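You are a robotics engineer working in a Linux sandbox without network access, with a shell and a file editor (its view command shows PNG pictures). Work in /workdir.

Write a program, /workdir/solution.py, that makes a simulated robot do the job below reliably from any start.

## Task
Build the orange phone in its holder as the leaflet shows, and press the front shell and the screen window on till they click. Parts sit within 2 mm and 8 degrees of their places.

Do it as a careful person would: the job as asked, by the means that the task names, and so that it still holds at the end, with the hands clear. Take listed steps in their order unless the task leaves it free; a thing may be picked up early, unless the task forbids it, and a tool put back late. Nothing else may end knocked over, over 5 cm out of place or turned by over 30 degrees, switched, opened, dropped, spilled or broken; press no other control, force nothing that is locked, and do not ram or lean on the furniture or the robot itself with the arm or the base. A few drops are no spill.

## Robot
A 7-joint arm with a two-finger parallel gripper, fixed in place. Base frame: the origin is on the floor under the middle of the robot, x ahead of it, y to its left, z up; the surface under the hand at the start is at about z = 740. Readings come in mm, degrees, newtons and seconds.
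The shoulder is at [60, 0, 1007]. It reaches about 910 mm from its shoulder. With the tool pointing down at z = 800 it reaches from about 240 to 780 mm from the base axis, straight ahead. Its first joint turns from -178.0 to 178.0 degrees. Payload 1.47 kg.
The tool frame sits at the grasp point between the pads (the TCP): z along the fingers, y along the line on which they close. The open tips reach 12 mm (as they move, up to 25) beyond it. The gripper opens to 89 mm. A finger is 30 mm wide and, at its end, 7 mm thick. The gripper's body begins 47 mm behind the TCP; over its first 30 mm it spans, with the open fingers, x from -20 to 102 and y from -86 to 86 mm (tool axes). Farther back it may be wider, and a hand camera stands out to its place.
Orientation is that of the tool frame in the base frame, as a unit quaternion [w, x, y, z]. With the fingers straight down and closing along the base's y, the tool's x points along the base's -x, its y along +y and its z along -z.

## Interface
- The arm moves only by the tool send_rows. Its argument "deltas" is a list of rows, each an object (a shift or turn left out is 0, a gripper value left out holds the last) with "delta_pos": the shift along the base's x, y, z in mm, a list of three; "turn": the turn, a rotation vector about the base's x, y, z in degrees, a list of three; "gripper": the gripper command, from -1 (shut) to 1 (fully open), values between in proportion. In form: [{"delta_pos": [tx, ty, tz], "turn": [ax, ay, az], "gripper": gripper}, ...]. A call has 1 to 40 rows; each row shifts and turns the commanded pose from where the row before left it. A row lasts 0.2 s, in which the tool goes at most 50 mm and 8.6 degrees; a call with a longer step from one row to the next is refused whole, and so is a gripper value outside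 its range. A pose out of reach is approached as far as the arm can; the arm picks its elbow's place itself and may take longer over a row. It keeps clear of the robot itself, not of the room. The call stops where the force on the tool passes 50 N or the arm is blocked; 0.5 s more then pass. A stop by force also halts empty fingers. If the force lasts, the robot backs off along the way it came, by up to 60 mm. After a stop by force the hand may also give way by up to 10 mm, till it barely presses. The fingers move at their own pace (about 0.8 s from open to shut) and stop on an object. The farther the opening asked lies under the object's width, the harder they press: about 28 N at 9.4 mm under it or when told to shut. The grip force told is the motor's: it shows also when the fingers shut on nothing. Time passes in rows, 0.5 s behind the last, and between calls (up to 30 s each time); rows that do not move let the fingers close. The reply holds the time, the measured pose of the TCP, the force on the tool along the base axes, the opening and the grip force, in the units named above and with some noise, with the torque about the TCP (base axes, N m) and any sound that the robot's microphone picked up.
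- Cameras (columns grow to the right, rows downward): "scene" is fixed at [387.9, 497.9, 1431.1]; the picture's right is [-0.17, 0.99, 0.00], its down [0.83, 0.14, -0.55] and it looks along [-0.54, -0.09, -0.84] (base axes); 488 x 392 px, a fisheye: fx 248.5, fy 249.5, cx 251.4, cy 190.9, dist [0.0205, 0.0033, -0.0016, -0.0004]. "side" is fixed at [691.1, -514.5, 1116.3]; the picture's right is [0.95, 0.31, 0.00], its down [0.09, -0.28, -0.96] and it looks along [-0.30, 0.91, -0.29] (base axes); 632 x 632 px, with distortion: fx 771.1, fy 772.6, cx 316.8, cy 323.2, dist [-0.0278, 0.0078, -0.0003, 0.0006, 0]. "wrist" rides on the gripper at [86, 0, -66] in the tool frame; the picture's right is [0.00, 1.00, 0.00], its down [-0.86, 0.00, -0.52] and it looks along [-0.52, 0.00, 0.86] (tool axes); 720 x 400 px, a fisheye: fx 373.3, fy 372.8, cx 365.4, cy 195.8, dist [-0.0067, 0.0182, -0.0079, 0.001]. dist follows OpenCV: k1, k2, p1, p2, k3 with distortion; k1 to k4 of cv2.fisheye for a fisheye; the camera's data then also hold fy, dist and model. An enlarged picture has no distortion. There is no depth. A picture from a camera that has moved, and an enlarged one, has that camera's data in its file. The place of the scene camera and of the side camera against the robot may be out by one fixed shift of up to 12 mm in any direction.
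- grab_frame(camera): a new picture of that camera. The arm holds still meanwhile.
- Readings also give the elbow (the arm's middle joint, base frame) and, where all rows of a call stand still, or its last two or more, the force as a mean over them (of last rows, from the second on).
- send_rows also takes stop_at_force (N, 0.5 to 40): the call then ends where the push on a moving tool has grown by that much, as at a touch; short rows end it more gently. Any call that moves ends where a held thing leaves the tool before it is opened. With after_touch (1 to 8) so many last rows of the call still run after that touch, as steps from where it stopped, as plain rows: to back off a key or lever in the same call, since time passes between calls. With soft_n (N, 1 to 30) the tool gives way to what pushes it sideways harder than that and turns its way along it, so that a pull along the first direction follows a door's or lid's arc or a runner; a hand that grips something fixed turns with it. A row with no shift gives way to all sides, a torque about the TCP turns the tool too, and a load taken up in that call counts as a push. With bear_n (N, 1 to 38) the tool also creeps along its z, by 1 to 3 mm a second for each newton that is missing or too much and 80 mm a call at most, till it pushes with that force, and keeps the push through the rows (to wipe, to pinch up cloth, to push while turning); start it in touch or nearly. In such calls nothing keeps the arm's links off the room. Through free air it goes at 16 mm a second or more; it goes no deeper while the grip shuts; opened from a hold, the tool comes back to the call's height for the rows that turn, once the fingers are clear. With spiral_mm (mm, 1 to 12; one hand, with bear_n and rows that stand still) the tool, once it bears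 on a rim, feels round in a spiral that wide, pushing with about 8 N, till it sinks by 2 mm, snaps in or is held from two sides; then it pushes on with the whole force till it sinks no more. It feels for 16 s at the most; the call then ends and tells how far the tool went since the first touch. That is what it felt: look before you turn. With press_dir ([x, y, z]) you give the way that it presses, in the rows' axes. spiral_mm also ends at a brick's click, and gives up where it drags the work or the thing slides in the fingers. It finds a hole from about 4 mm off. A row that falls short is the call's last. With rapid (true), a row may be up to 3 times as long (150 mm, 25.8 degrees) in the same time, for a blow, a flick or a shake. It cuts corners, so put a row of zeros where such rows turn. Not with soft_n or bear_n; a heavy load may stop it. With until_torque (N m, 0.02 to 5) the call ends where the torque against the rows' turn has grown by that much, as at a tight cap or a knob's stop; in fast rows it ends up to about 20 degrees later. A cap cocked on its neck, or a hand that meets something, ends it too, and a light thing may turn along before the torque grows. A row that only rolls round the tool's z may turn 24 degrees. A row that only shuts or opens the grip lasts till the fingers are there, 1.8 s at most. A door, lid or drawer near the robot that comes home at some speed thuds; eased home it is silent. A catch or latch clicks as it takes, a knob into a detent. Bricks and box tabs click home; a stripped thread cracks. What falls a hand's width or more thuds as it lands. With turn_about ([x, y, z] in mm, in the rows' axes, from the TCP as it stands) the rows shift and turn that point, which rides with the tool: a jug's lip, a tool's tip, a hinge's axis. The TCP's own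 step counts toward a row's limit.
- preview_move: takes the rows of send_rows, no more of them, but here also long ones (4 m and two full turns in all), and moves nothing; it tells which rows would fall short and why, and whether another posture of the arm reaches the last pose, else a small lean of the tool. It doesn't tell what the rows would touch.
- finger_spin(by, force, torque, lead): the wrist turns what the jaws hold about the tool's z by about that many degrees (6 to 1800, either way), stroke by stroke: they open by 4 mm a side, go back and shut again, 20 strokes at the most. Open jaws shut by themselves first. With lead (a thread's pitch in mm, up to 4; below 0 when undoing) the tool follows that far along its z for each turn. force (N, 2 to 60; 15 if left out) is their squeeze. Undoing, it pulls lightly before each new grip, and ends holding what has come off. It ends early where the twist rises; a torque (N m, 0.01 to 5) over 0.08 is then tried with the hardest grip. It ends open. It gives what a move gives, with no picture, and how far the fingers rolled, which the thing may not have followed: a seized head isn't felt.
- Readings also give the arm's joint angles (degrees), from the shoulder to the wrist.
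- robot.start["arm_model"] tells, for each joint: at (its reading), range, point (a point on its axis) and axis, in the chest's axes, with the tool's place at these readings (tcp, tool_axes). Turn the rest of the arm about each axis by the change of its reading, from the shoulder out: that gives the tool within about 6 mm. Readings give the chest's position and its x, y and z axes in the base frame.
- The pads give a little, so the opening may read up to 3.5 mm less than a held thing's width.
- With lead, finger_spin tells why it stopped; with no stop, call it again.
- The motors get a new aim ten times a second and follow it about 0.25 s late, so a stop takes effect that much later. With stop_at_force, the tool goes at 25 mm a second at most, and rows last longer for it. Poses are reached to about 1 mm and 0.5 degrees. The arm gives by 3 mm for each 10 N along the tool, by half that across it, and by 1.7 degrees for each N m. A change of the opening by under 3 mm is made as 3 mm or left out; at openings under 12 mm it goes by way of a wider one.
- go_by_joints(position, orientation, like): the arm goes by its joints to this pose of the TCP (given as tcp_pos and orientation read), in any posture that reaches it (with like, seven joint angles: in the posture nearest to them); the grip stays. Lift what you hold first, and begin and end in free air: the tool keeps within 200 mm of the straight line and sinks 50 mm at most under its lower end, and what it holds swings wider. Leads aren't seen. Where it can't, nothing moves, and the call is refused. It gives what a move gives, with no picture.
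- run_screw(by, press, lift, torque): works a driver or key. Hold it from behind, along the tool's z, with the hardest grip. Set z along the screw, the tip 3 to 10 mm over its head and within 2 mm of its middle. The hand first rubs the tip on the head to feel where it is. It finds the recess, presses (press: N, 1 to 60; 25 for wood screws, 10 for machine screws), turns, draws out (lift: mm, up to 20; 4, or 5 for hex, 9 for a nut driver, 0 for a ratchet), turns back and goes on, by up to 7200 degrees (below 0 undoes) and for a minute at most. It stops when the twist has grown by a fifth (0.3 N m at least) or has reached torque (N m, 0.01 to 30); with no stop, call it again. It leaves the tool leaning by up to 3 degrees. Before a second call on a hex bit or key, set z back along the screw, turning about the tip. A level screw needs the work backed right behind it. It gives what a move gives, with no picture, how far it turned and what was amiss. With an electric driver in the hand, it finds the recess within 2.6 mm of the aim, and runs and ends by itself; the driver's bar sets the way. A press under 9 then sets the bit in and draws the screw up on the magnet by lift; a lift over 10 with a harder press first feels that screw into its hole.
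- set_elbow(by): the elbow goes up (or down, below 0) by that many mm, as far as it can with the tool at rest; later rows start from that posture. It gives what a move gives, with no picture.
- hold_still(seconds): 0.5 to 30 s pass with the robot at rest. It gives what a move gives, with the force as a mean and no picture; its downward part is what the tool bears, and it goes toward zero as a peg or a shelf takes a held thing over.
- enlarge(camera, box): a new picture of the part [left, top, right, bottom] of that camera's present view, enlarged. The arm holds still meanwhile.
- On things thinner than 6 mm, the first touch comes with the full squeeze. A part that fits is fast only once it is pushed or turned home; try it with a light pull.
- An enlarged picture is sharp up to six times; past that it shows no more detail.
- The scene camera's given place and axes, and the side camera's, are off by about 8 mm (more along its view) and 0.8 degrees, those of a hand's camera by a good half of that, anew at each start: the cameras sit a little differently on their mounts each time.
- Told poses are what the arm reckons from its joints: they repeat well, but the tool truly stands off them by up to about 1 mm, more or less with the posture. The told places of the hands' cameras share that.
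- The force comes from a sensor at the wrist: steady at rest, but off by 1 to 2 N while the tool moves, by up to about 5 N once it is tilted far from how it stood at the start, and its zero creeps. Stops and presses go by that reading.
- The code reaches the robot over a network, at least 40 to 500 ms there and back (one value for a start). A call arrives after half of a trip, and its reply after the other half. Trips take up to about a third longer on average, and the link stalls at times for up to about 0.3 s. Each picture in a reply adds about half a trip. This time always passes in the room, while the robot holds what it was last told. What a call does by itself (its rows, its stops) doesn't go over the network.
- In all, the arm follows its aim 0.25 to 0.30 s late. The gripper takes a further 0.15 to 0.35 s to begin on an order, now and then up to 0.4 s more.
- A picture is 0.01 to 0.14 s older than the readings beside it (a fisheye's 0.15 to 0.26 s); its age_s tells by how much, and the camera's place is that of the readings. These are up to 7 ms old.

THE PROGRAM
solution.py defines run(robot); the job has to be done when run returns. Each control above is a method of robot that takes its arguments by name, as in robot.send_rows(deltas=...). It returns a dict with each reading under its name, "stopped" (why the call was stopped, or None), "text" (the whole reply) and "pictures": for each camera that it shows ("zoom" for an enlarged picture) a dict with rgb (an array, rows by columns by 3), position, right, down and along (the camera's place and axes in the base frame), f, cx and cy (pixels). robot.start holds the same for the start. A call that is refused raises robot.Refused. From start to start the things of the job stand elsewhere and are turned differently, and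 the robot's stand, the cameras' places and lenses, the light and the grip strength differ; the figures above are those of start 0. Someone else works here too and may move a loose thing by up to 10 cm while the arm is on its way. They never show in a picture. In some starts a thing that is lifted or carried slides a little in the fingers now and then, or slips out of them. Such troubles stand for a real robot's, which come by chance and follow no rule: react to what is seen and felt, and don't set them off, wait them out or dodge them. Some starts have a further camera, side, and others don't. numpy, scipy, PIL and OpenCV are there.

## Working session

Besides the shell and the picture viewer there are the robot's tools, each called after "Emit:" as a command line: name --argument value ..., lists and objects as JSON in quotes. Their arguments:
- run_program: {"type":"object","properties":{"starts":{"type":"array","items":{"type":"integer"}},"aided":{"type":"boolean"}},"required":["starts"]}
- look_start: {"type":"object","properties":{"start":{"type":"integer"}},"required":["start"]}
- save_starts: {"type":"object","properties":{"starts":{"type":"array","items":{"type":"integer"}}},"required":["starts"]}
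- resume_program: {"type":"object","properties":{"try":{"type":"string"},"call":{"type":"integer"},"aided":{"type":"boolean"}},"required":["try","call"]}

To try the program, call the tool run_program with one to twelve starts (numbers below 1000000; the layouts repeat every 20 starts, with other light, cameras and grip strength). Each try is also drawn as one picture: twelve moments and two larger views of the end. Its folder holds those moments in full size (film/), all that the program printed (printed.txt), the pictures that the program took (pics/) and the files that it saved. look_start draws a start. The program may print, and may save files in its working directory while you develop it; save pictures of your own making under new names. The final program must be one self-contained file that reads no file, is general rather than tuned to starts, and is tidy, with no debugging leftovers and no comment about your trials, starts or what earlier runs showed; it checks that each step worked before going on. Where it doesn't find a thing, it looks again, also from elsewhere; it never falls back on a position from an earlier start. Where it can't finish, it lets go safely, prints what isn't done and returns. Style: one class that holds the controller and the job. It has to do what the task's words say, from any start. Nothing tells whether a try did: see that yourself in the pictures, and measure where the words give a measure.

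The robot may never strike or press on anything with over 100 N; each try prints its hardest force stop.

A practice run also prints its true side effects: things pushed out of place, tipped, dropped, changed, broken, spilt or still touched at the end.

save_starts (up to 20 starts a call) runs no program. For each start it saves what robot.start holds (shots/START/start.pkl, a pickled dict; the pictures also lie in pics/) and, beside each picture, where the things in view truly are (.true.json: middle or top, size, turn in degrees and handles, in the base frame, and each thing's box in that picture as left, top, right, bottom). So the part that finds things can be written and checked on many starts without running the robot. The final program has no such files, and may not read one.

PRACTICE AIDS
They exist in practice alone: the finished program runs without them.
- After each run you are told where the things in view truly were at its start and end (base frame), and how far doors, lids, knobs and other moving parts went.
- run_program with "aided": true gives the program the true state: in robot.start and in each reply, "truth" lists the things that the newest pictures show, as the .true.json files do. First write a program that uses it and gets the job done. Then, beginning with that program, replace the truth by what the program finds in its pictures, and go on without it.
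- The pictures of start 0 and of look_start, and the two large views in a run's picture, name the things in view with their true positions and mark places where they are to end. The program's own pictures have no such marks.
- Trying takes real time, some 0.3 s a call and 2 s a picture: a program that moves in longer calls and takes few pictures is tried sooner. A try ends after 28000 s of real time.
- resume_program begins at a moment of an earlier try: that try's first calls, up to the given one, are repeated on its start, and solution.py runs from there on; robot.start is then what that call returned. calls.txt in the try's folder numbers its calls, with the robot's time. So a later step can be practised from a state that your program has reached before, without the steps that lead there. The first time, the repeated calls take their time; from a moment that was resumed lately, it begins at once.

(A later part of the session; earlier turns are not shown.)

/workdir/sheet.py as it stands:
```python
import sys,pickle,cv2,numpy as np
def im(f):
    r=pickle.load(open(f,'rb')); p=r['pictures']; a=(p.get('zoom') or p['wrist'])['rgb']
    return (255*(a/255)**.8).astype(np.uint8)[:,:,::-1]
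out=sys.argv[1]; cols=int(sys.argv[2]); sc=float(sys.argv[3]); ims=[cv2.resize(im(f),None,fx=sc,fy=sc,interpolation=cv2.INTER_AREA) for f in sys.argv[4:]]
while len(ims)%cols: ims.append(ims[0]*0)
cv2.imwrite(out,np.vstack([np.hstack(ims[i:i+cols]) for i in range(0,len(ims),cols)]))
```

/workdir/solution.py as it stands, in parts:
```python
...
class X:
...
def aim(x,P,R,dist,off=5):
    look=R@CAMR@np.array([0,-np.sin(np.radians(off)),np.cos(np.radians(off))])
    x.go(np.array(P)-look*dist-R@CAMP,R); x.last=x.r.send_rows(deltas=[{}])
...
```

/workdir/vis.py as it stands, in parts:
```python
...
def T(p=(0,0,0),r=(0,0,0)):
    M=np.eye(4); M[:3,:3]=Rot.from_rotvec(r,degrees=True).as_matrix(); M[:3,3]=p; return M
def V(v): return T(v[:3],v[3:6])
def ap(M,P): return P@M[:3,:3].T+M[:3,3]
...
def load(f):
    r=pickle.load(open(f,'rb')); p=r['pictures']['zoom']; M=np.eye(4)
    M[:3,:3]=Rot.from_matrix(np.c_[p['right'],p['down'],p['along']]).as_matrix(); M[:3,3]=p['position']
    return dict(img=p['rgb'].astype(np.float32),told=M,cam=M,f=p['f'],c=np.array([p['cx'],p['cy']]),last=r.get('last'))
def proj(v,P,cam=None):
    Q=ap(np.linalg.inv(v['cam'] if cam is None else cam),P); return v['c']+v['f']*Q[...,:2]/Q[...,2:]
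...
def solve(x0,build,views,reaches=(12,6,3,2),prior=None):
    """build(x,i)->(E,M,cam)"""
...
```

```bash
cd /workdir; cat > colours.py <<'E'
from geo import *
def samp(f,pose,pl):
    v=load(f); v['cam']=v['told']@(he17 if '17' in f else V(np.load('he5.npy'))); M=T(pose[:3],(0,0,pose[3])); g=cv2.blur(v['img'],(5,5))
    print(f.split('/')[-1],' '.join('%s%s'%(n,tuple(int(c) for c in g[tuple(proj(v,ap(M,np.array([p],float)))[0].astype(int).clip(0,719)[::-1])])) for n,p in pl.items()))
m=lambda d:{'mat':(d,-d,-7)}
for P,D,fn in (((lambda x,y,a=-47:(x,y,753,a)),A,'%s_a.pkl'),):
    samp(A+'mic_a.pkl',P(514,8),dict(body=(3.2,0,6),dot=(0,0,6),**m(12)))
    samp(A+'ear_a.pkl',P(554,-35),dict(body=(6.5,0,4),dot=(0,0,4),**m(12)))
    samp(A+'led_a.pkl',P(550,43),dict(body=(3.4,3.4,5),dot=(0,0,6),**m(12)))
    samp(A+'vib_a.pkl',P(587,77),dict(body=(0,6,6),dot=(0,0,6),**m(12)))
    samp(A+'cam_a.pkl',P(628,33),dict(body=(4.2,0,6),dot=(0,0,6),**m(12)))
    samp(A+'chg_a.pkl',P(630,-47),dict(body=(0,0,6),dot=(3.15,0,6),**m(12)))
    samp(A+'jack_a.pkl',P(666,-14),dict(body=(2.6,0,6),dot=(0,0,6),**m(12)))
    samp(A+'aerial_a.pkl',P(644,97),dict(body=(20,0,6),dot=(0,2,6),**m(12)))
    samp(A+'ringer_a.pkl',P(724,128),dict(body=(8.8,0,5),dot=(0,0,6),**m(14)))
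    samp(A+'cell_a.pkl',P(681,169),dict(body=(16,-24,6),dot=(12,25,6),gold=(-7,26.3,6)))
    samp(A+'screen_a.pkl',P(334,293,-45),dict(body=(0,27.2,4),dot=(0,0,4)))
    samp(A+'window_a.pkl',P(399.7,228.3,-45),dict(body=(20,0,1),dot=(0,0,1),mat=(28,0,-7)))
E
python colours.py; python sheet.py v/a.png 6 0.45 runs/007_start17/{mic,ear,led,vib,cam,chg,jack,aerial,ringer,cell,screen,window,number,call}_a.pkl runs/005_start5/o_{mic,ear,led,vib,cam,chg,jack,aerial,ringer,cell,scr,win,num,call,holder}.pkl runs/007_start17/cal_0.pkl
```

```text
mic_a.pkl body(131, 68, 76) dot(250, 237, 150) mat(76, 113, 149)
ear_a.pkl body(157, 155, 152) dot(69, 68, 66) mat(78, 117, 158)
led_a.pkl body(219, 213, 200) dot(221, 193, 82) mat(68, 105, 144)
vib_a.pkl body(59, 102, 166) dot(254, 254, 252) mat(70, 109, 149)
cam_a.pkl body(60, 59, 57) dot(201, 161, 85) mat(70, 103, 137)
chg_a.pkl body(254, 254, 248) dot(69, 67, 64) mat(71, 110, 148)
jack_a.pkl body(91, 146, 98) dot(254, 249, 159) mat(71, 105, 140)
aerial_a.pkl body(201, 160, 77) dot(253, 150, 78) mat(64, 94, 126)
ringer_a.pkl body(48, 46, 45) dot(228, 225, 217) mat(50, 77, 106)
cell_a.pkl body(185, 179, 167) dot(185, 192, 211) gold(254, 254, 191)
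screen_a.pkl body(220, 217, 208) dot(29, 31, 34)
window_a.pkl body(117, 124, 132) dot(97, 116, 138) mat(64, 93, 123)
```

View /workdir/v/a.png

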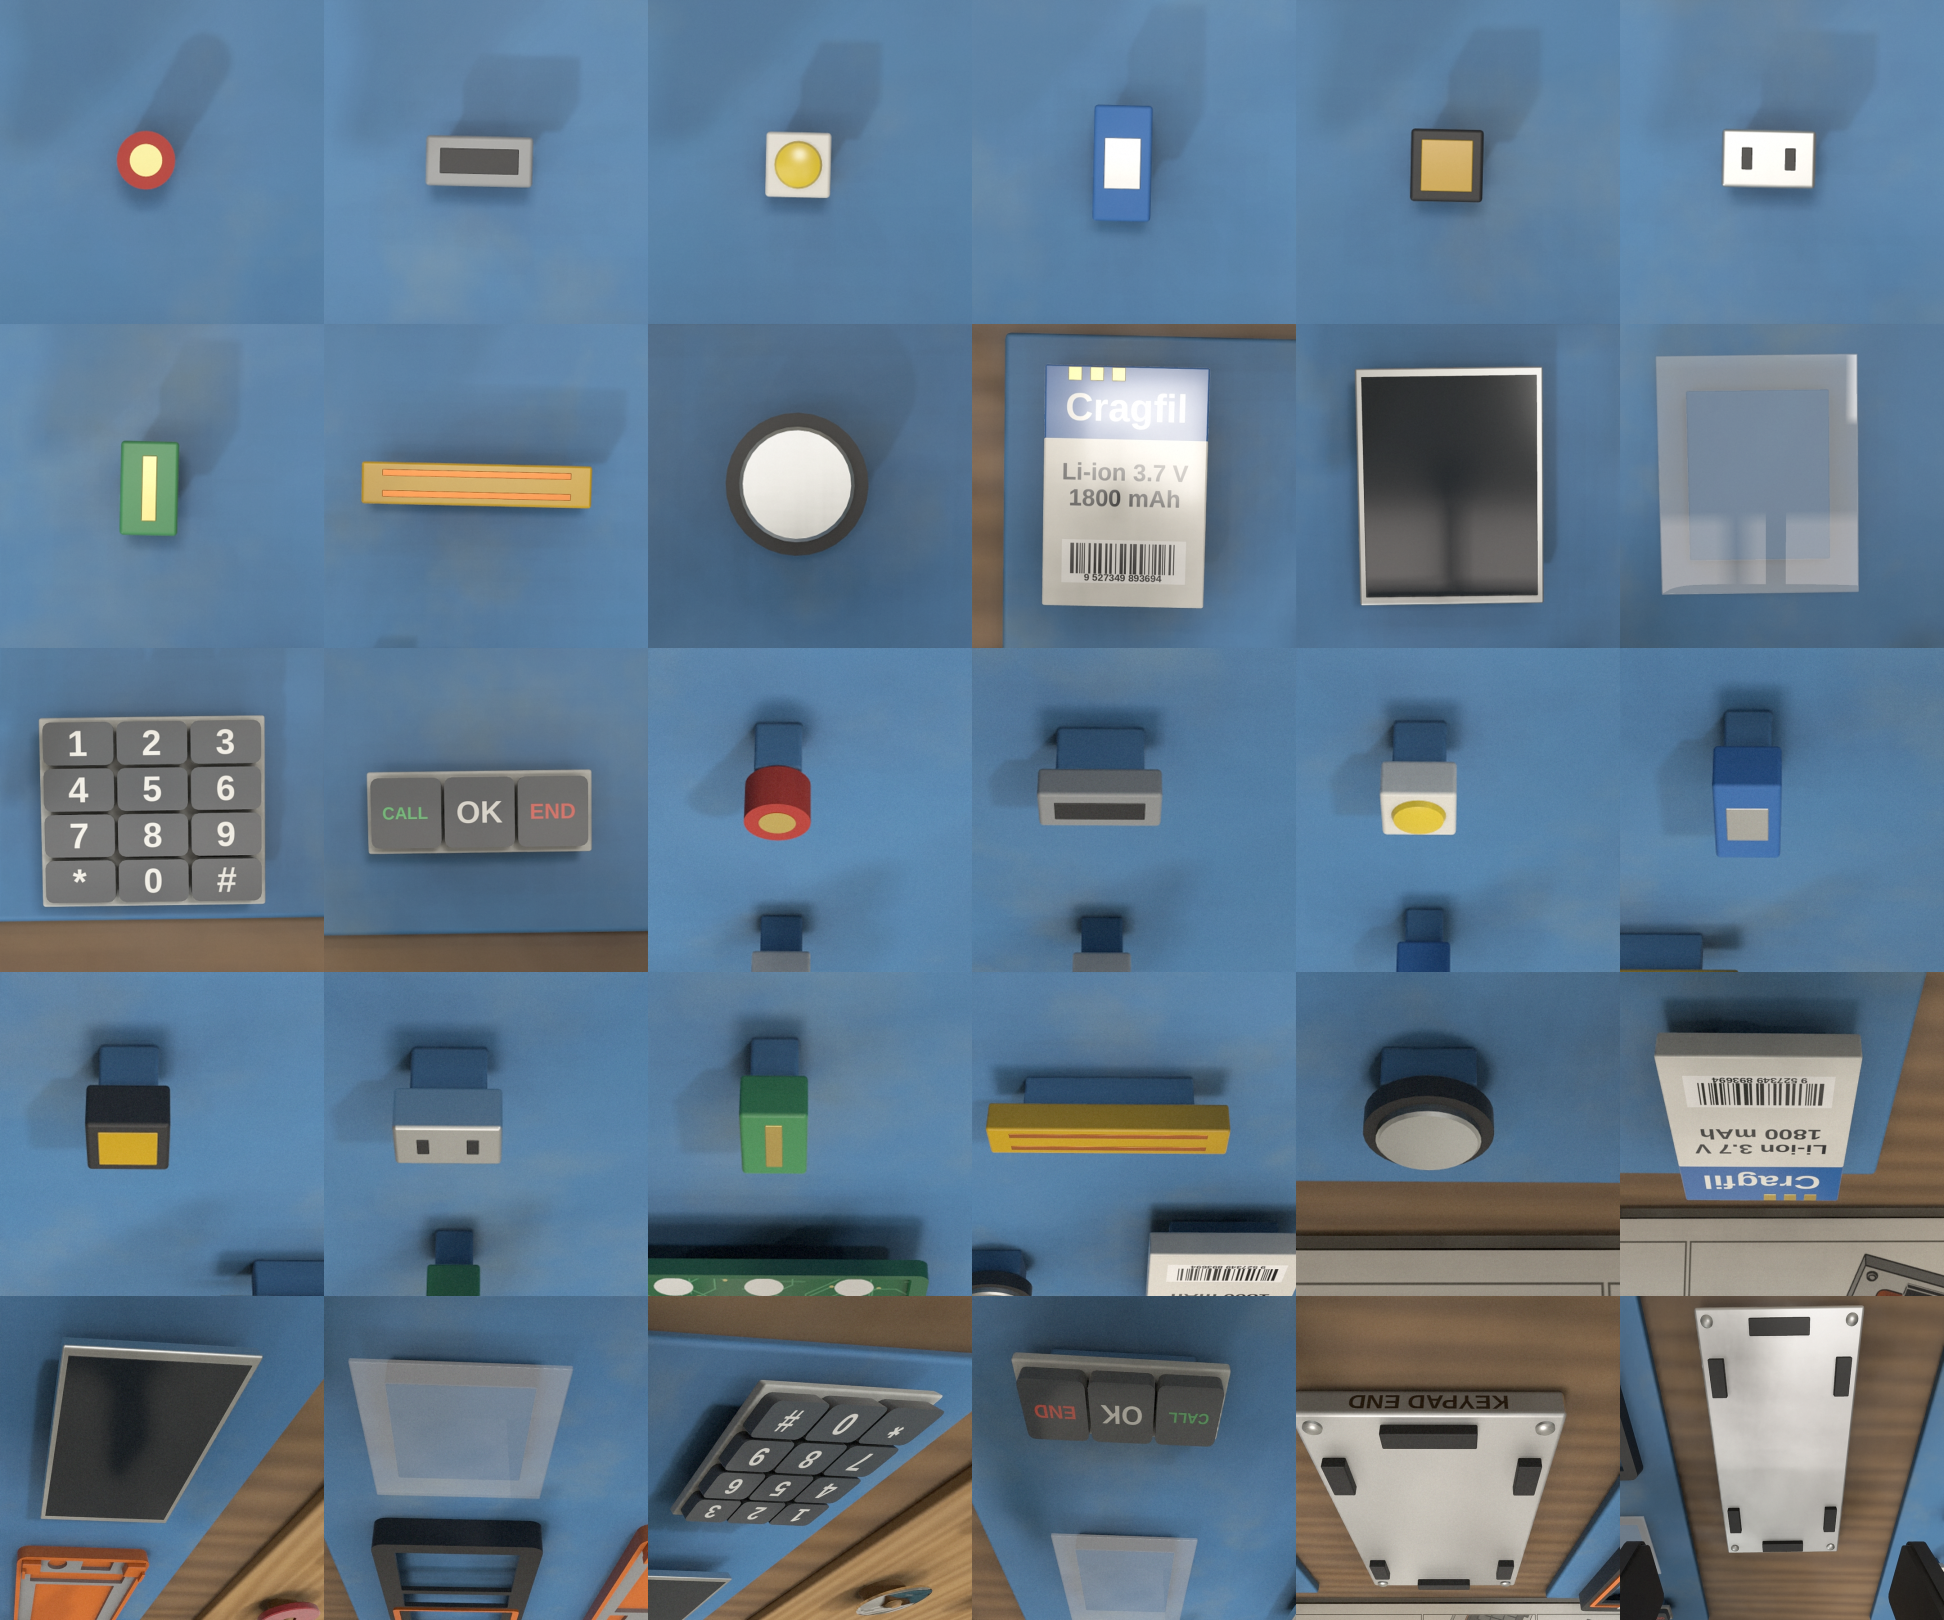

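```bash
mkdir -p /workdir/src && cd /workdir/src && cat > a_head.py <<'E'
"""Builds the orange phone in its holder, part by part as the leaflet shows.

Lengths are in mm and angles in degrees. Poses are 4 x 4 matrices. Every part has its origin in the
middle of its underside, with y toward the earpiece end of the phone and z up.
"""
import cv2
import numpy as np
from scipy.ndimage import gaussian_filter1d
from scipy.optimize import least_squares
from scipy.spatial.transform import Rotation

TABLE = 740.0
MAT_TOP, HOLDER_TOP, POST_TOP = TABLE + 6, TABLE + 10, TABLE + 13

MAT, WOOD, ORANGE, GREEN = (70, 110, 150), (110, 80, 55), (200, 105, 55), (60, 110, 70)
BLACK, GREY, SILVER, GOLD = (50, 50, 50), (140, 140, 135), (205, 200, 190), (215, 175, 80)

# Cues: how the colour changes from just outside an outline to just inside it.
LIGHTER, DARKER = (.33, .33, .33), (-.33, -.33, -.33)
WARMER, COOLER, REDDER = (.5, 0, -.5), (-.5, 0, .5), (1, 0, 0)
MORE_BLUE, LESS_BLUE, MORE_GREEN, ANY = (0, 0, 1), (0, 0, -1), (0, 1, 0), (0, 0, 0)


def face(x, y, width, length, height, colour, cue, foot=None, corner=.6):
    """A patch of a part as seen from above; a length of 0 makes it a disc.

    Its outline shows at `height`, and at `foot` on the side that faces the camera. Without a cue
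    the outline is not measured.
    """
    return dict(x=x, y=y, width=width, length=length, height=height, colour=colour, cue=cue,
                foot=height if foot is None else foot, corner=corner)


HOUSING_POCKETS = {
    'cell': (0, -14, 38, 56), 'motor': (16, 27, 8, 16), 'ringer': (-12, 28, 20, 0),
    'earphone connector': (-19, 47.5, 8, 13), 'camera': (2, 47, 10, 10),
    'left diode': (-11, 60, 9, 9), 'right diode': (11, 60, 9, 9),
    'mouthpiece': (11, -60.3, 8, 0), 'charging connector': (-7, -60.3, 13, 8), 'aerial': (0, -49, 44, 8)}
BOARD_POCKETS = {'earpiece': (0, 58.5, 15, 7), 'screen': (0, 24, 44, 56),
                 'number pad': (0, -43.5, 44, 37), 'call keys': (0, -14.5, 44, 16)}
HOLDER_STOPS = ([(x, y, 7.92, 19.9) for x in (-33.3, 33.3) for y in (-48, 48)]
                + [(0, y, 29.9, 7.92) for y in (-72.3, 72.3)])
DIODE = [face(0, 0, 9, 9, 5.1, SILVER, WARMER, 0, .9), face(0, 0, 6.6, 0, 5.7, GOLD, LESS_BLUE)]

FACES = {
    'holder': [face(0, 0, 82, 160, 0, SILVER, None)]
    + [face(*stop, 3.3, BLACK, DARKER, 0, 1) for stop in HOLDER_STOPS],
    'housing': [face(0, 0, 58, 136, 6, ORANGE, WARMER, 0, 6), face(0, 0, 54.4, 132.4, 4, GREY, COOLER, 6, 10)]
    + [face(x, y, w + .7, l and l + .7, 4, ORANGE, LESS_BLUE, corner=.8) for x, y, w, l in HOUSING_POCKETS.values()]
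    + [face(x, y, 8, 9, 8.4, ORANGE, None) for x in (-22.5, 22.5) for y in (-62, 62)],
    'cell': [face(0, 0, 38, 56, 6, SILVER, REDDER, 0, .9), face(0, 19.7, 38, 16.6, 6, (80, 105, 165), None),
             face(0, -19, 28, 9, 6, GREY, None)]
    + [face(x, 26.3, 3, 3, 6, GOLD, WARMER, corner=.4) for x in (-12, -7, -2)],
    'motor': [face(0, 0, 8, 16, 5.5, (50, 95, 165), (-1, 0, .3), 0, .9), face(0, 0, 5, 7, 5.9, SILVER, REDDER, corner=.4)],
    'ringer': [face(0, 0, 20, 0, 4.6, BLACK, LESS_BLUE, 0), face(0, 0, 15, 0, 6, SILVER, LIGHTER)],
    'earphone connector': [face(0, 0, 8, 13, 5.5, (75, 145, 85), (0, .5, -.5), 0, .9),
                           face(0, 0, 2, 9, 5.9, GOLD, REDDER, corner=.4)],
    'camera': [face(0, 0, 10, 10, 5.5, BLACK, LESS_BLUE, 0, .9), face(0, 0, 7, 7, 5.9, GOLD, REDDER, corner=.4)],
    'left diode': DIODE,
    'right diode': DIODE,
    'mouthpiece': [face(0, 0, 8, 0, 5.7, (175, 60, 55), WARMER, 0), face(0, 0, 4.5, 0, 5.9, GOLD, MORE_GREEN)],
    'charging connector': [face(0, 0, 13, 8, 5.5, SILVER, REDDER, 0, .9)]
    + [face(x, 0, 1.5, 3.2, 5.9, BLACK, DARKER, corner=.3) for x in (-3.15, 3.15)],
    'aerial': [face(0, 0, 44, 8, 5.5, (205, 160, 60), WARMER, 0, .9)]
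    + [face(0, y, 36.2, 1.3, 5.9, ORANGE, (.3, -1, 0), corner=.3) for y in (-2, 2)],
    'board': [face(0, 0, 50, 127, 3, GREEN, (0, .3, -1), 0, 3)]
    + [face(x, y, w + .7, l + .7, 3, GREEN, ANY, corner=1.5) for x, y, w, l in BOARD_POCKETS.values()]
    + [face(x, y, 6.05, 0, 1.5, SILVER, LIGHTER) for x in (-14, 0, 14) for y in (-56.5, -47.85, -39.2, -30.55, -14.5)]
    + [face(x, 60, 3.25, 0, 3, BLACK, ANY) for x in (-21.5, 21.5)],
    'earpiece': [face(0, 0, 15, 7, 3.6, GREY, WARMER, 0, .9), face(0, 0, 11, 3.6, 3.8, BLACK, DARKER, corner=.4)],
    'screen': [face(0, 0, 44, 56, 4, SILVER, REDDER), face(0, 0, 41.6, 52.6, 4, BLACK, DARKER)],
    'number pad': [face(0, 0, 44, 37, 3, GREY, REDDER, 0, .9), face(0, 0, 41.5, 34.5, 7, (85, 85, 85), DARKER, 3, 2.5)]
    + [face(x, y, 2.5, 4, 7, SILVER, None) for x in (-14, 0, 14) for y in (-13, -4.3, 4.3, 13)],
    'call keys': [face(0, 0, 44, 16, 3, GREY, REDDER, 0, .9), face(0, 0, 41.7, 13.7, 7, (85, 85, 85), DARKER, 3, 2.5),
                  face(0, 0, 7, 3, 7, SILVER, None)],
    'shell': [face(0, 0, 58, 136, 9.9, BLACK, LESS_BLUE, 0, 7), face(0, 24, 53, 59.4, 11.05, ORANGE, WARMER, 9.9, 3),
              face(0, 24, 48, 56.8, 9.9, BLACK, COOLER, 11.05, 1.5)]
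    + [face(0, y, w, l, 8.1, MAT, MORE_BLUE, 9.9, 1.5)
       for y, w, l in ((-43.5, 42.8, 35.85), (-14.5, 42.8, 14.9), (24, 39.85, 49.85))]
    + [face(0, y, 12, .7, 9.9, SILVER, LIGHTER, corner=.3) for y in (58, 59.6, 61.2)],
    'window': [face(0, 0, 46.8, 55.9, 1, (115, 128, 145), REDDER, 0)],
}

SIZES = {name: (faces[0]['width'], faces[0]['length'] or faces[0]['width'], round(max(f['height'] for f in faces)))
         for name, faces in FACES.items()}

# Solid blocks (x, y, width, length, bottom, top) of the things that aren't simply a box.
BLOCKS = {
    'holder': [(0, 0, 82, 160, -10, 0)] + [(*stop, 0, 3.3) for stop in HOLDER_STOPS],
    'housing': [(0, 0, 58, 136, 0, 4)]
    + [block for s in (-1, 1) for block in (
        (28.1 * s, 0, 1.8, 136, 0, 6), (0, 67.1 * s, 58, 1.8, 0, 6), (22.5 * s, 62, 8, 9, 0, 8.4),
        (22.5 * s, -62, 8, 9, 0, 8.4), (21.5 * s, 60, 2.4, 2.4, 0, 13), (26 * s, -60, 1.6, 6, 0, 12))],
    'shell': [(0, 0, 58, 136, 0, 9.9)]
    + [block for s in (-1, 1) for block in ((25.25 * s, 24, 2.5, 59.4, 0, 11.05), (0, 24 + 29.05 * s, 53, 1.3, 0, 11.05))],
}


def pose(shift=(0, 0, 0), turn=(0, 0, 0)):
    matrix = np.eye(4)
    matrix[:3, :3] = Rotation.from_rotvec(turn, degrees=True).as_matrix()
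    matrix[:3, 3] = shift
    return matrix


def shifted(matrix, shift):
    return pose(shift) @ matrix


def apply(matrix, points):
    return np.asarray(points, float) @ matrix[:3, :3].T + matrix[:3, 3]


def inverse(matrix):
    return np.linalg.inv(matrix)


def turn_of(matrix):
    return Rotation.from_matrix(matrix[:3, :3]).as_rotvec(degrees=True)


def yaw_of(matrix):
    return np.degrees(np.arctan2(matrix[1, 0], matrix[0, 0]))


def level(matrix):
    return pose(matrix[:3, 3], (0, 0, yaw_of(matrix)))


def attitude(yaw, lean):
    """Fingers down and leaning toward the camera's side, which at a yaw of 0 is +y."""
    down = np.eye(4)
    down[:3, :3] = [[0, 1, 0], [1, 0, 0], [0, 0, -1]]
    return pose(turn=(0, 0, yaw)) @ pose(turn=(lean, 0, 0)) @ down


def finger_reach(opening):
    """How far the fingertips stand beyond the TCP; they swing on links of 55 mm."""
    return np.sqrt(55 ** 2 - ((opening - 18) / 2) ** 2) - 29.95


def blocks_of(name):
    width, length, height = SIZES[name]
    return BLOCKS.get(name, [(0, 0, width, length, 0, height)])


def finger_blocks(opening):
    tip = finger_reach(opening)
    return [block for s in (-1, 1) for block in ((0, s * (opening / 2 + 3.5), 30, 7, tip - 22, tip),
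                                                 (0, s * (opening / 2 + 14), 34, 28, -47, tip - 22))]


def outline_of(name):
    """Samples along a part's outlines. Columns: x, y, normal (2), far height, near height, cue (3)."""
    spacing = np.clip(max(SIZES[name]) / 20, .7, 2.5)
    rows = []
    for f in FACES[name]:
        if f['cue'] is None:
            continue
        if f['length']:
            samples = []
            for nx, ny in ((0, 1), (1, 0), (0, -1), (-1, 0)):
                half = (f['width'] if ny else f['length']) / 2 - f['corner']
                for t in np.linspace(-half, half, int(2 * half / spacing) + 2):
                    samples.append((nx * f['width'] / 2 + t * ny, ny * f['length'] / 2 + t * nx, nx, ny))
        else:
            angles = np.linspace(0, 2 * np.pi, max(8, int(np.pi * f['width'] / spacing)), endpoint=False)
            samples = [(np.cos(a) * f['width'] / 2, np.sin(a) * f['width'] / 2, np.cos(a), np.sin(a)) for a in angles]
        rows += [(x + f['x'], y + f['y'], nx, ny, f['height'], f['foot'], *f['cue']) for x, y, nx, ny in samples]
    return np.array(rows)


def template_of(name, grain):
    """The part from above on its ground, at `grain` mm a pixel."""
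    fine = 4 / grain
    columns, rows = (2 * int((side / 2 + 3) / grain) + 1 for side in SIZES[name][:2])
    image = np.full((4 * rows, 4 * columns, 3), WOOD if name == 'holder' else MAT, np.float32)
    y, x = np.mgrid[:4 * rows, :4 * columns]
    x, y = (x + .5 - 2 * columns) / fine, (y + .5 - 2 * rows) / fine
    for f in FACES[name]:
        dx, dy = abs(x - f['x']), abs(y - f['y'])
        inside = (dx < f['width'] / 2) & (dy < f['length'] / 2) if f['length'] else np.hypot(dx, dy) < f['width'] / 2
        image[inside] = f['colour']
    return cv2.GaussianBlur(cv2.resize(image, (columns, rows), interpolation=cv2.INTER_AREA), (0, 0), .8)


def project(view, points):
    local = apply(inverse(view['camera']), points)
    flat = local[..., :2] / np.maximum(local[..., 2:], 1e-3)
    if view['fisheye'] is not None:
        radius = np.maximum(np.linalg.norm(flat, axis=-1, keepdims=True), 1e-9)
        angle = np.arctan(radius)
        flat = flat / radius * angle * np.polyval([*view['fisheye'][::-1], 1], angle ** 2)
    return view['centre'] + view['focal'] * flat


def sample(image, pixels):
    pixels = pixels.astype(np.float32)
    return cv2.remap(image, pixels[..., 0], pixels[..., 1], cv2.INTER_LINEAR, borderMode=cv2.BORDER_REPLICATE)


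def in_picture(view, pixels, margin):
    return ((pixels > margin) & (pixels < np.array(view['image'].shape[1::-1]) - 1 - margin)).all(-1)


def hidden(points, eye, solids, grow=1.):
    """Which points lie behind one of the solids, each a pose with its blocks, as seen from the eye."""
    covered = np.zeros(len(points), bool)
    for where, blocks in solids:
        start, end = apply(inverse(where), points), apply(inverse(where), eye)
        ray = end - start + 1e-9
        for x, y, width, length, bottom, top in blocks:
            low = (np.array([x - width / 2 - grow, y - length / 2 - grow, bottom]) - start) / ray
            high = (np.array([x + width / 2 + grow, y + length / 2 + grow, top - .3]) - start) / ray
            covered |= np.maximum(np.minimum(low, high).max(1), 0) < np.minimum(np.maximum(low, high).min(1), 1)
    return covered


def contrast(change, cues):
    return np.where(cues.any(-1), (change * cues).sum(-1), np.linalg.norm(change, axis=-1) / 1.7)


def find_edges(view, where, points, normals, cues, reach):
    """Looks across each outline sample for its edge: the pixel found, the normal and the edge's strength."""
    pixels = project(view, apply(where, points))
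    along = project(view, apply(where, points + .1 * np.cross((0, 0, 1), normals))) - pixels
    along /= np.linalg.norm(along, axis=1, keepdims=True)
    across = along[:, ::-1] * (-1, 1)
    outward = project(view, apply(where, points + .1 * normals)) - pixels
    across *= np.sign((across * outward).sum(1, keepdims=True))
    steps = np.arange(-round(reach) - 4, round(reach) + 4.1, .5)
    line = pixels[:, None] + across[:, None] * steps[:, None]
    profile = np.mean([sample(view['image'], line + along[:, None] * k) for k in (-3, -1.5, 0, 1.5, 3)], axis=0)
    edge = contrast(-2 * gaussian_filter1d(profile, 2, axis=1, order=1), cues[:, None])
    peaks = (edge >= np.roll(edge, 1, 1)) & (edge >= np.roll(edge, -1, 1))
    best = np.argmax((edge * peaks * np.exp(-.5 * (steps / reach) ** 2))[:, 8:-8], 1) + 8
    index = np.arange(len(best))
    before, strength, after = edge[index, best - 1], edge[index, best], edge[index, best + 1]
    offset = steps[best] + np.clip(.25 * (before - after) / np.minimum(before - 2 * strength + after, -1e-6), -.5, .5)
    return pixels + across * offset[:, None], across, strength * peaks[index, best]


def fit(view, name, guess, slack, solids=(), span=0., yaws=(0,)):
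    """Fits a part's outlines to a picture. Returns its pose and the share of the outline that was found.

    `slack` is how far each of the three shifts and three turns may be off from the guess. `span` and
    `yaws` widen the first search; `solids` may hide the part.
    """
    outline, eye = outline_of(name), view['camera'][:3, 3]
    near = ((apply(inverse(guess), eye)[:2] - outline[:, :2]) * outline[:, 2:4]).sum(1) > 0
    points = np.c_[outline[:, :2], np.where(near, outline[:, 5], outline[:, 4])]
    placed = apply(guess, points)
    seen = in_picture(view, project(view, placed), 8) & ~hidden(placed, eye, solids)
    if seen.sum() < 12:
        return guess, 0.
    points, normals, cues = points[seen], np.c_[outline[seen, 2:4], np.zeros(seen.sum())], outline[seen, 6:]
    pixel = np.linalg.norm(placed[seen] - eye, axis=1).mean() / view['focal'][0]
    grain = max(.3, 1.5 * pixel, span / 20)
    change = np.zeros(6)
    if span:
        soft = cv2.GaussianBlur(view['image'], (0, 0), max(.7, .5 * grain / pixel))
        ticks = np.arange(-round(span / grain), round(span / grain) + 1) * grain
        shifts = np.array([(x, y, 0) for x in ticks for y in ticks])
        few, best = slice(None, None, 1 + len(points) // 160), -np.inf
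        for yaw in yaws:
            inner, outer = (sample(soft, project(view, apply(guess, apply(
                pose(turn=(0, 0, yaw)), points[few] + side * normals[few]) + shifts[:, None])))
                for side in (-grain, grain))
            score = np.tanh(contrast(inner - outer, cues[few]) / 30).mean(1)
            if score.max() > best:
                best, change = score.max(), np.r_[shifts[score.argmax()], 0, 0, yaw]

    def moved(by):
        return guess @ pose(by[:3], by[3:])

    stiffness = np.diag(1 / np.square(slack))
    for reach in np.maximum(np.array([2.5, 1.5, .8, .8]) * grain / pixel, 2):
        edges, across, strength = find_edges(view, moved(change), points, normals, cues, reach)

        def misses(by):
            return ((project(view, apply(moved(by), points)) - edges) * across).sum(1)

        slope = np.array([misses(change + 1e-3 * axis) - misses(change) for axis in np.eye(6)]).T * 1e3
        for _ in range(5):
            miss = misses(change)
            weight = np.tanh(np.maximum(strength, 0) / 4) ** 2 / (1 + (miss / max(.5, reach / 5)) ** 2)
            weighted = slope.T * weight
            change -= np.linalg.solve(weighted @ slope + stiffness, weighted @ miss + stiffness @ change)
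    found = (abs(misses(change)) < max(1., .15 / pixel)) * np.tanh(np.maximum(strength, 0) / 3)
    return moved(change), found.mean()


def spot(view, name, yaws, height, solids=()):
    """Places in a picture that look like the part lying at that height, as (likeness, pose), best first."""
    grain = .7 if max(SIZES[name]) < 25 else 1.4
    template = template_of(name, grain)
    eye, top = view['camera'][:3, 3], height + SIZES[name][2] * (name not in BLOCKS)
    look = view['camera'][:3, 2]
    middle = eye + look * (top - eye[2]) / look[2]
    ticks = np.arange(-view['field'], view['field'], grain)
    grid = np.stack([*np.meshgrid(ticks, ticks), np.zeros((len(ticks),) * 2)], -1)
    corner = np.array(template.shape[1::-1]) // 2
    found = []
    for yaw in yaws:
        plane = pose(middle, (0, 0, yaw))
        pixels = project(view, apply(plane, grid))
        plan = sample(view['image'], pixels) * view['balance']
        plan[~in_picture(view, pixels, 0)] = MAT
        likeness = cv2.matchTemplate(plan, template, cv2.TM_CCOEFF_NORMED)
        for _ in range(3):
            _, best, _, at = cv2.minMaxLoc(likeness)
            patch = plan[at[1]:at[1] + template.shape[0], at[0]:at[0] + template.shape[1]]
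            gain = (patch * template).sum() / (patch * patch).sum()
            unlike = np.sqrt(np.mean((patch * gain - template) ** 2)) / 100
            found.append((best - unlike, plane @ pose((*ticks[at + corner], height - top))))
            cv2.circle(likeness, at, int(corner.min()), -1, -1)
    return sorted(found, key=lambda item: -item[0])
E
cat > t_holder.py <<'E'
exec(open('a_head.py').read())
import pickle,time
np.set_printoptions(precision=1,suppress=True,linewidth=160)
def mk(p):
    M=np.eye(4); M[:3,:3]=Rotation.from_matrix(np.c_[p['right'],p['down'],p['along']]).as_matrix(); M[:3,3]=p['position']
    return dict(image=p['rgb'].astype(np.float32),camera=M,centre=np.array([p['cx'],p['cy']]),focal=np.array([p['f'],p.get('fy',p['f'])]),fisheye=p['dist'] if p.get('model')=='fisheye' else None,field=450,balance=np.float32(1))
out={}
for i in range(20):
    s=pickle.load(open(f'../shots/{i}/start.pkl','rb')); v=mk(s['pictures']['wrist']); t=time.time()
    c=spot(v,'holder',range(-180,0,5),750); M,sup=fit(v,'holder',c[0][1],(10,10,1,.3,.3,5),span=4,yaws=(-2,0,2))
    other=[a for a,b in c if np.linalg.norm(b[:2,3]-c[0][1][:2,3])>40][0]
    print(i,round(c[0][0],2),round(other,2),M[:3,3],round(yaw_of(M),1),round(sup,2),'r',round(np.hypot(M[0,3]-60,M[1,3])),round(time.time()-t,1)); out[i]=M
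pickle.dump(out,open('holders.pkl','wb'))
E
python t_holder.py
```

```text
0 0.63 -0.04 [463.9 259.5 748.6] -45.1 0.97 r 480 4.3
1 0.71 0.02 [460.7 259.9 747.1] -45.2 1.0 r 478 5.2
2 0.73 0.0 [493.9 234.3 749.5] -45.2 0.97 r 493 4.0
3 0.08 -0.04 [636.4 299.8 750.2] -44.6 0.85 r 650 4.1
4 0.73 -0.06 [464.9 -89.2 748.6] -89.9 0.92 r 415 5.0
5 0.67 -0.04 [ 456.6 -147.3  749. ] -90.6 0.99 r 423 5.1
6 0.67 0.06 [ 460.  -185.7  748.8] -89.9 0.92 r 441 4.8
7 0.51 0.01 [640.  228.6 752. ] -44.6 0.8 r 623 5.2
8 0.67 0.01 [460.2 -94.6 749.1] -90.4 0.87 r 411 5.2
9 0.49 -0.01 [533.3 252.9 750.2] -45.4 0.93 r 537 4.4
10 0.3 -0.04 [638.1 294.5 750. ] -45.6 1.0 r 649 5.5
11 0.58 -0.01 [493.1 232.9 747.7] -44.7 0.94 r 492 5.2
12 0.52 -0.05 [526.9 337.5 748.6] -44.7 0.99 r 576 4.8
13 0.56 -0.04 [564.7 228.7 751.3] -44.9 0.98 r 554 3.9
14 0.66 0.07 [569.4 224.7 748.7] -44.8 0.87 r 557 4.8
15 0.69 0.02 [566.4 154.9 749.1] -45.2 0.77 r 530 5.1
16 0.6 0.0 [526.  331.9 749.2] -45.1 0.96 r 572 5.0
17 0.63 0.02 [532.5 190.4 749.2] -45.4 0.98 r 509 5.0
18 0.65 0.08 [462.2 328.1 749.6] -44.9 0.89 r 519 5.5
19 0.68 -0.03 [416.3 303.  750.6] -45.2 0.95 r 468 5.4
```

```bash
cd /workdir; grep -n "stop_at_force" -r runs/00[3-7]*/solution.py | cut -c1-260; grep -n -i "touch\|stopped" runs/007_start17/printed.txt | head -12 | cut -c1-400; head -c 1500 runs/007_start17/calls.txt; ls runs/007_start17/pics | head -5
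```

```text
runs/006_start5/solution.py:41:        r=x.r.send_rows(deltas=[{'delta_pos':[0,0,-0.5]}]*40,stop_at_force=2.5)
23:touch [530.3, 192.3, 775.2] [0.6, -0.5, 2.4] 21.6
1 3.0 s go_by_joints
2 4.3 s send_rows
3 5.1 s send_rows
4 5.2 s enlarge
5 8.4 s send_rows
6 9.3 s send_rows
7 9.4 s enlarge
8 12.5 s send_rows
9 13.4 s send_rows
10 13.5 s enlarge
11 16.6 s send_rows
12 17.4 s send_rows
13 17.5 s enlarge
14 20.7 s send_rows
15 21.5 s send_rows
16 21.6 s enlarge
17 24.8 s send_rows
18 25.6 s send_rows
19 25.8 s enlarge
20 28.9 s send_rows
21 29.8 s send_rows
22 29.9 s enlarge
23 31.0 s send_rows
24 31.9 s send_rows
25 32.0 s enlarge
26 33.3 s send_rows
27 34.2 s send_rows
28 34.2 s enlarge
29 35.4 s send_rows
30 36.3 s send_rows
31 36.4 s enlarge
32 37.5 s send_rows
33 38.4 s send_rows
34 38.5 s enlarge
35 39.6 s send_rows
36 40.5 s send_rows
37 40.6 s enlarge
38 42.6 s send_rows
39 43.4 s send_rows
40 43.5 s enlarge
41 46.9 s send_rows
42 47.7 s send_rows
43 47.8 s enlarge
44 53.1 s send_rows
45 54.0 s send_rows
46 54.1 s enlarge
47 57.2 s send_rows
48 58.3 s send_rows
49 58.4 s enlarge
50 59.7 s send_rows
51 59.8 s enlarge
52 61.0 s send_rows
53 61.0 s enlarge
54 62.5 s send_rows
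55 62.6 s enlarge
56 63.8 s send_rows
57 63.8 s enlarge
58 65.2 s send_rows
59 65.3 s enlarge
60 66.4 s send_rows
61 66.5 s enlarge
62 67.8 s send_rows
63 67.9 s enlarge
64 69.0 s send_rows
65 69.1 s enlarge
66 70.4 s send_rows
67 70.5 s enlarge
68 72.6 s send_rows
69 73.5 s send_rows
70 74.4 s send_rows
71 76.0 s send_rows
72 78.0 s send_rows
73 78.9 s send_rows
74 79.0 s enlarge
75 80.1 s send_rows
76 81.0 s send_rows
77 81.1 s enlarge
78 82.9 s send_rows
79 83.7000_scene.json
000_scene.png
000_side.json
000_side.png
000_wrist.json
```

```bash
cd /workdir/src && cat > b_core.py <<'E'


class PhoneBuilder:
    """Finds the holder and the parts with the wrist camera, and fits the parts by sight and by feel."""

    def __init__(self, robot):
        self.robot = robot
        self.reply = robot.start
        self.aim = self.tool()
        self.lens = robot.start['pictures']['wrist']
        self.mount = inverse(self.aim) @ self.told_camera(self.lens)
        self.hand_eye = self.mount
        self.balance = np.ones(3, np.float32)
        self.opening = self.reply['opening']
        self.sounds = ''
        self.poses = {}
        self.fitted = []
        self.held = None
        self.overviews = []

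    # Moving

    def tool(self):
        w, x, y, z = self.reply['orientation']
        return pose(self.reply['tcp_pos'], Rotation.from_quat([x, y, z, w]).as_rotvec(degrees=True))

    def force(self):
        return np.array(self.reply['contact_force'], float)

    def rows(self, start, goal, step):
        shift, turn = goal[:3, 3] - start[:3, 3], turn_of(goal @ inverse(start))
        count = int(max(1, np.ceil(np.linalg.norm(shift) / step), np.ceil(np.linalg.norm(turn) / 8)))
        return [{'delta_pos': (shift / count).tolist(), 'turn': (turn / count).tolist()}] * count

    def move(self, *legs, opening=None, settle=0, **options):
        """Goes through legs of (pose, mm a row). Returns whether it got to the end unstopped."""
        rows, goal = [], self.aim
        for target, step in legs:
            rows, goal = rows + self.rows(goal, target, step), target
        rows += [{}] * settle
        if opening is not None:
            self.opening = opening
            rows = [{**row, 'gripper': float(np.clip(opening / 44.5 - 1, -1, 1))} for row in rows or [{}]]
        for first in range(0, len(rows), 40):
            self.reply = self.robot.send_rows(deltas=rows[first:first + 40], **options)
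            self.sounds += self.reply['text']
            if self.reply['stopped']:
                self.aim = self.tool()
                return False
        astray = np.linalg.norm(self.tool()[:3, 3] - goal[:3, 3]) > 4 + np.linalg.norm(self.force()) / 2
        self.aim = self.tool() if astray else goal
        return not astray

    def swing(self, goal):
        """Goes to a pose in free air by the joints, into a plain elbow-up posture."""
        bearing = np.degrees(np.arctan2(goal[1, 3], goal[0, 3] - 60))
        roll = (bearing - yaw_of(goal) + 180) % 360 - 180
        x, y, z, w = Rotation.from_matrix(goal[:3, :3]).as_quat()
        self.reply = self.robot.go_by_joints(position=goal[:3, 3].tolist(), orientation=[w, x, y, z],
                                             like=[bearing, 10, 0, 115, 0, 50, float(np.clip(roll, -170, 170))])
        self.aim = goal

    def reachable(self, *goals):
        rows, start = [], self.aim
        for goal in goals:
            rows.append({'delta_pos': (goal[:3, 3] - start[:3, 3]).tolist(),
                         'turn': turn_of(goal @ inverse(start)).tolist()})
            start = goal
        return self.robot.preview_move(deltas=rows)

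    def touch(self, depth, force=2.):
        """Feels straight down by up to `depth`. Returns whether the hand or its load met something."""
        free, end = self.force()[2], shifted(self.aim, (0, 0, -depth))
        while self.aim[2, 3] > end[2, 3] + .2:
            arrived = self.move((end, .5), stop_at_force=force)
            if self.force()[2] - free > .6:
                return True
            if arrived:
                break
        return False

    # Seeing

    @staticmethod
    def told_camera(picture):
        axes = Rotation.from_matrix(np.c_[picture['right'], picture['down'], picture['along']])
        return pose(picture['position'], axes.as_rotvec(degrees=True))

    def view_of(self, picture, field=200):
        tool = self.told_camera(picture) @ inverse(self.mount)
        return dict(image=picture['rgb'].astype(np.float32), tool=tool, camera=tool @ self.hand_eye,
                    centre=np.array([picture['cx'], picture['cy']]), field=field, balance=self.balance,
                    focal=np.array([picture['f'], picture.get('fy', picture['f'])]),
                    fisheye=picture['dist'] if picture.get('model') == 'fisheye' else None)

    def photo(self, points, margin=10):
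        """An enlarged picture from the wrist that holds these points with a margin in mm."""
        lens = {**self.view_of(self.lens), 'camera': self.tool() @ self.hand_eye}
        limit = np.array(lens['image'].shape[1::-1])
        pixels = project(lens, points).reshape(-1, 2).clip(0, limit)
        pad = margin * lens['focal'][0] / np.linalg.norm(np.mean(points, 0) - lens['camera'][:3, 3])
        half = np.clip(np.ptp(pixels, axis=0).max() / 2 + pad, 62, limit.min() / 2)
        middle = np.clip((pixels.min(0) + pixels.max(0)) / 2, half, limit - half)
        self.reply = self.robot.enlarge(camera='wrist', box=np.r_[middle - half, middle + half].tolist())
        return self.view_of(self.reply['pictures']['zoom'])

    def corners(self, name, where):
        width, length, height = SIZES[name]
        return apply(where, [(x * width / 2, y * length / 2, z) for x in (-1, 1) for y in (-1, 1) for z in (0, height)])

    def fingers(self, view):
        return [(view['tool'], finger_blocks(self.reply['opening']))]

    def viewpoint(self, point, yaw, lean, distance):
        """The tool pose at which the camera looks straight at a point."""
        tool = attitude(yaw, lean)
        camera = tool @ self.hand_eye
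        return shifted(tool, np.asarray(point) - camera[:3, 2] * distance - camera[:3, 3])

    def find_holder(self):
        """Looks from the start pose, then from lookouts round the robot, until it sees the holder."""
        view = self.view_of(self.lens, 450)
        start = np.degrees(np.arctan2(self.aim[1, 3], self.aim[0, 3] - 60))
        self.move((shifted(self.aim, (0, 0, max(0, 1100 - self.aim[2, 3]))), 40), opening=89)
        for bearing in sorted((-45, -15, 15, 45, 75), key=lambda b: abs(b - start)) + [None]:
            likeness, guess = spot(view, 'holder', range(-180, 0, 5), HOLDER_TOP)[0]
            where, found = fit(view, 'holder', guess, (10, 10, 1, .3, .3, 5), span=4, yaws=(-2, 0, 2))
            if likeness > .25 and found > .6:
                # The keypad end faces the robot.
                backward = where[:2, 1] @ where[:2, 3] < 0
                self.poses['holder'] = pose((*where[:2, 3], HOLDER_TOP), (0, 0, yaw_of(where) + 180 * backward))
                return True
            if bearing is not None:
                self.swing(pose((60, 0, 0), (0, 0, bearing - 90)) @ pose((0, 380, 1100)) @ attitude(0, 35))
                self.move(settle=2)
                view = self.view_of(self.robot.grab_frame(camera='wrist')['pictures']['wrist'], 450)
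        return False

    def calibrate(self):
        """Measures how the camera sits on the hand, from views of the holder and two touches on it."""
        holder = self.poses['holder']
        self.swing(self.viewpoint(apply(holder, (0, -40, 0)), yaw_of(holder), 20, 330))
        sights, touches = [], []

        def sight(span):
            view = self.photo(self.corners('holder', self.poses['holder']), 5)
            where, found = fit(view, 'holder', self.poses['holder'], (10, 10, 10, 2, 2, 2), self.fingers(view), span, (-1, 0, 1))
            if found > .6:
                sights.append((view['tool'], inverse(view['camera']) @ where))
                self.solve_hand_eye(sights, touches)
            return found > .6

        for yaw, lean in ((0, 25), (70, 25), (0, 45), (-70, 25), (0, 5)):
            holder = self.poses['holder']
            self.move((self.viewpoint(holder[:3, 3], yaw_of(holder) + yaw, lean, 190), 40), settle=2)
            sight(16 if not sights else 9)
        for lean in (0, 25):
            tool = self.poses['holder'] @ self.tip_at((0, -30, 0), 0, lean, -2)
            self.move((shifted(tool, (0, 0, 20)), 30), (shifted(tool, (0, 0, 4)), 10), opening=0, settle=2)
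            if self.touch(9) and sight(3):
                touches.append(sights[-1][1])
                self.solve_hand_eye(sights, touches)
            self.move((shifted(self.aim, (0, 0, 20)), 20))
        return len(sights) >= 5 and len(touches) == 2

    def solve_hand_eye(self, sights, touches):
        marks = self.corners('holder', np.eye(4))[::2]
        tips = [(x, 0, finger_reach(-2)) for x in (-15, 15)]

        def poses(x):
            return self.mount @ pose(x[:3], x[3:6]), self.poses['holder'] @ pose(x[6:9], (0, 0, x[9]))

        def misses(x):
            hand_eye, holder = poses(x)
            return np.concatenate(
                [(apply(tool @ hand_eye @ seen, marks) - apply(holder, marks)).ravel() for tool, seen in sights]
                + [[20 * apply(inverse(hand_eye @ seen), tips)[:, 2].min() for seen in touches], x[:3] / 20, x[3:6] / 4])

        self.hand_eye, self.poses['holder'] = poses(least_squares(misses, np.zeros(10)).x)

    @staticmethod
    def tip_at(point, yaw, lean, opening):
        """The tool pose that puts the lowest place midway between the fingertips on a point."""
        tool = attitude(yaw, lean)
        return shifted(tool, np.asarray(point) - apply(tool, (-15 * np.sign(lean), 0, finger_reach(opening))))

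    def survey(self, spots):
        """Takes overview pictures above these places in the holder's frame."""
        holder = self.poses['holder']
        for x, y in spots:
            point = apply(holder, (x, y, 0))
            lean = np.interp(np.hypot(point[0] - 60, point[1]), (250, 450), (10, 31))
            self.move((self.viewpoint(point, yaw_of(holder), lean, 290), 45), opening=89, settle=2)
            view = self.photo(apply(pose(point), [(-200, -200, 0), (200, 200, 0)]))
            self.overviews.append(view)
E
cat > z_collect.py <<'E'

import pickle
np.set_printoptions(precision=2,suppress=True,linewidth=170)
def run(robot):
    b=PhoneBuilder(robot)
    o=b.solve_hand_eye
    def she(s,t):
        o(s,t); X=inverse(b.mount)@b.hand_eye
        print('he',len(s),len(t),X[:3,3],turn_of(X),b.poses['holder'][:3,3],'res',np.array([np.abs((tool@b.hand_eye@seen)[:3,3]-b.poses['holder'][:3,3]).max() for tool,seen in s]),b.reply['joint angles'],b.reply['contact_force'])
    b.solve_hand_eye=she
    print(b.find_holder(),b.poses['holder'][:3,3]); print(b.calibrate(),b.reply['clock'])
    H=b.poses['holder']
    b.move((shifted(b.aim,(0,0,60)),40))
    for tag,g in (('B+',H@b.tip_at((11,60,6),90,25,9)),('B-',H@b.tip_at((11,60,6),-90,25,9)),('win',H@b.tip_at((0,24,17),0,0,46)),('far',H@b.tip_at((0,300,17),0,0,46))):
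        r=b.reachable(g); print(tag,{k:v for k,v in r.items() if k not in('pictures',)})
    b.survey([(-165,-110),(-165,20),(0,-40),(165,20),(165,-110)])
    print(b.reply['clock'],b.reply['joint angles'])
    for v in b.overviews: v['image']=v['image'].astype(np.uint8)
    pickle.dump((b.overviews,b.poses,robot.start.get('truth')),open('survey.pkl','wb'))
E
cat a_head.py b_core.py z_collect.py > ../solution.py
```

```text
(no output)
```

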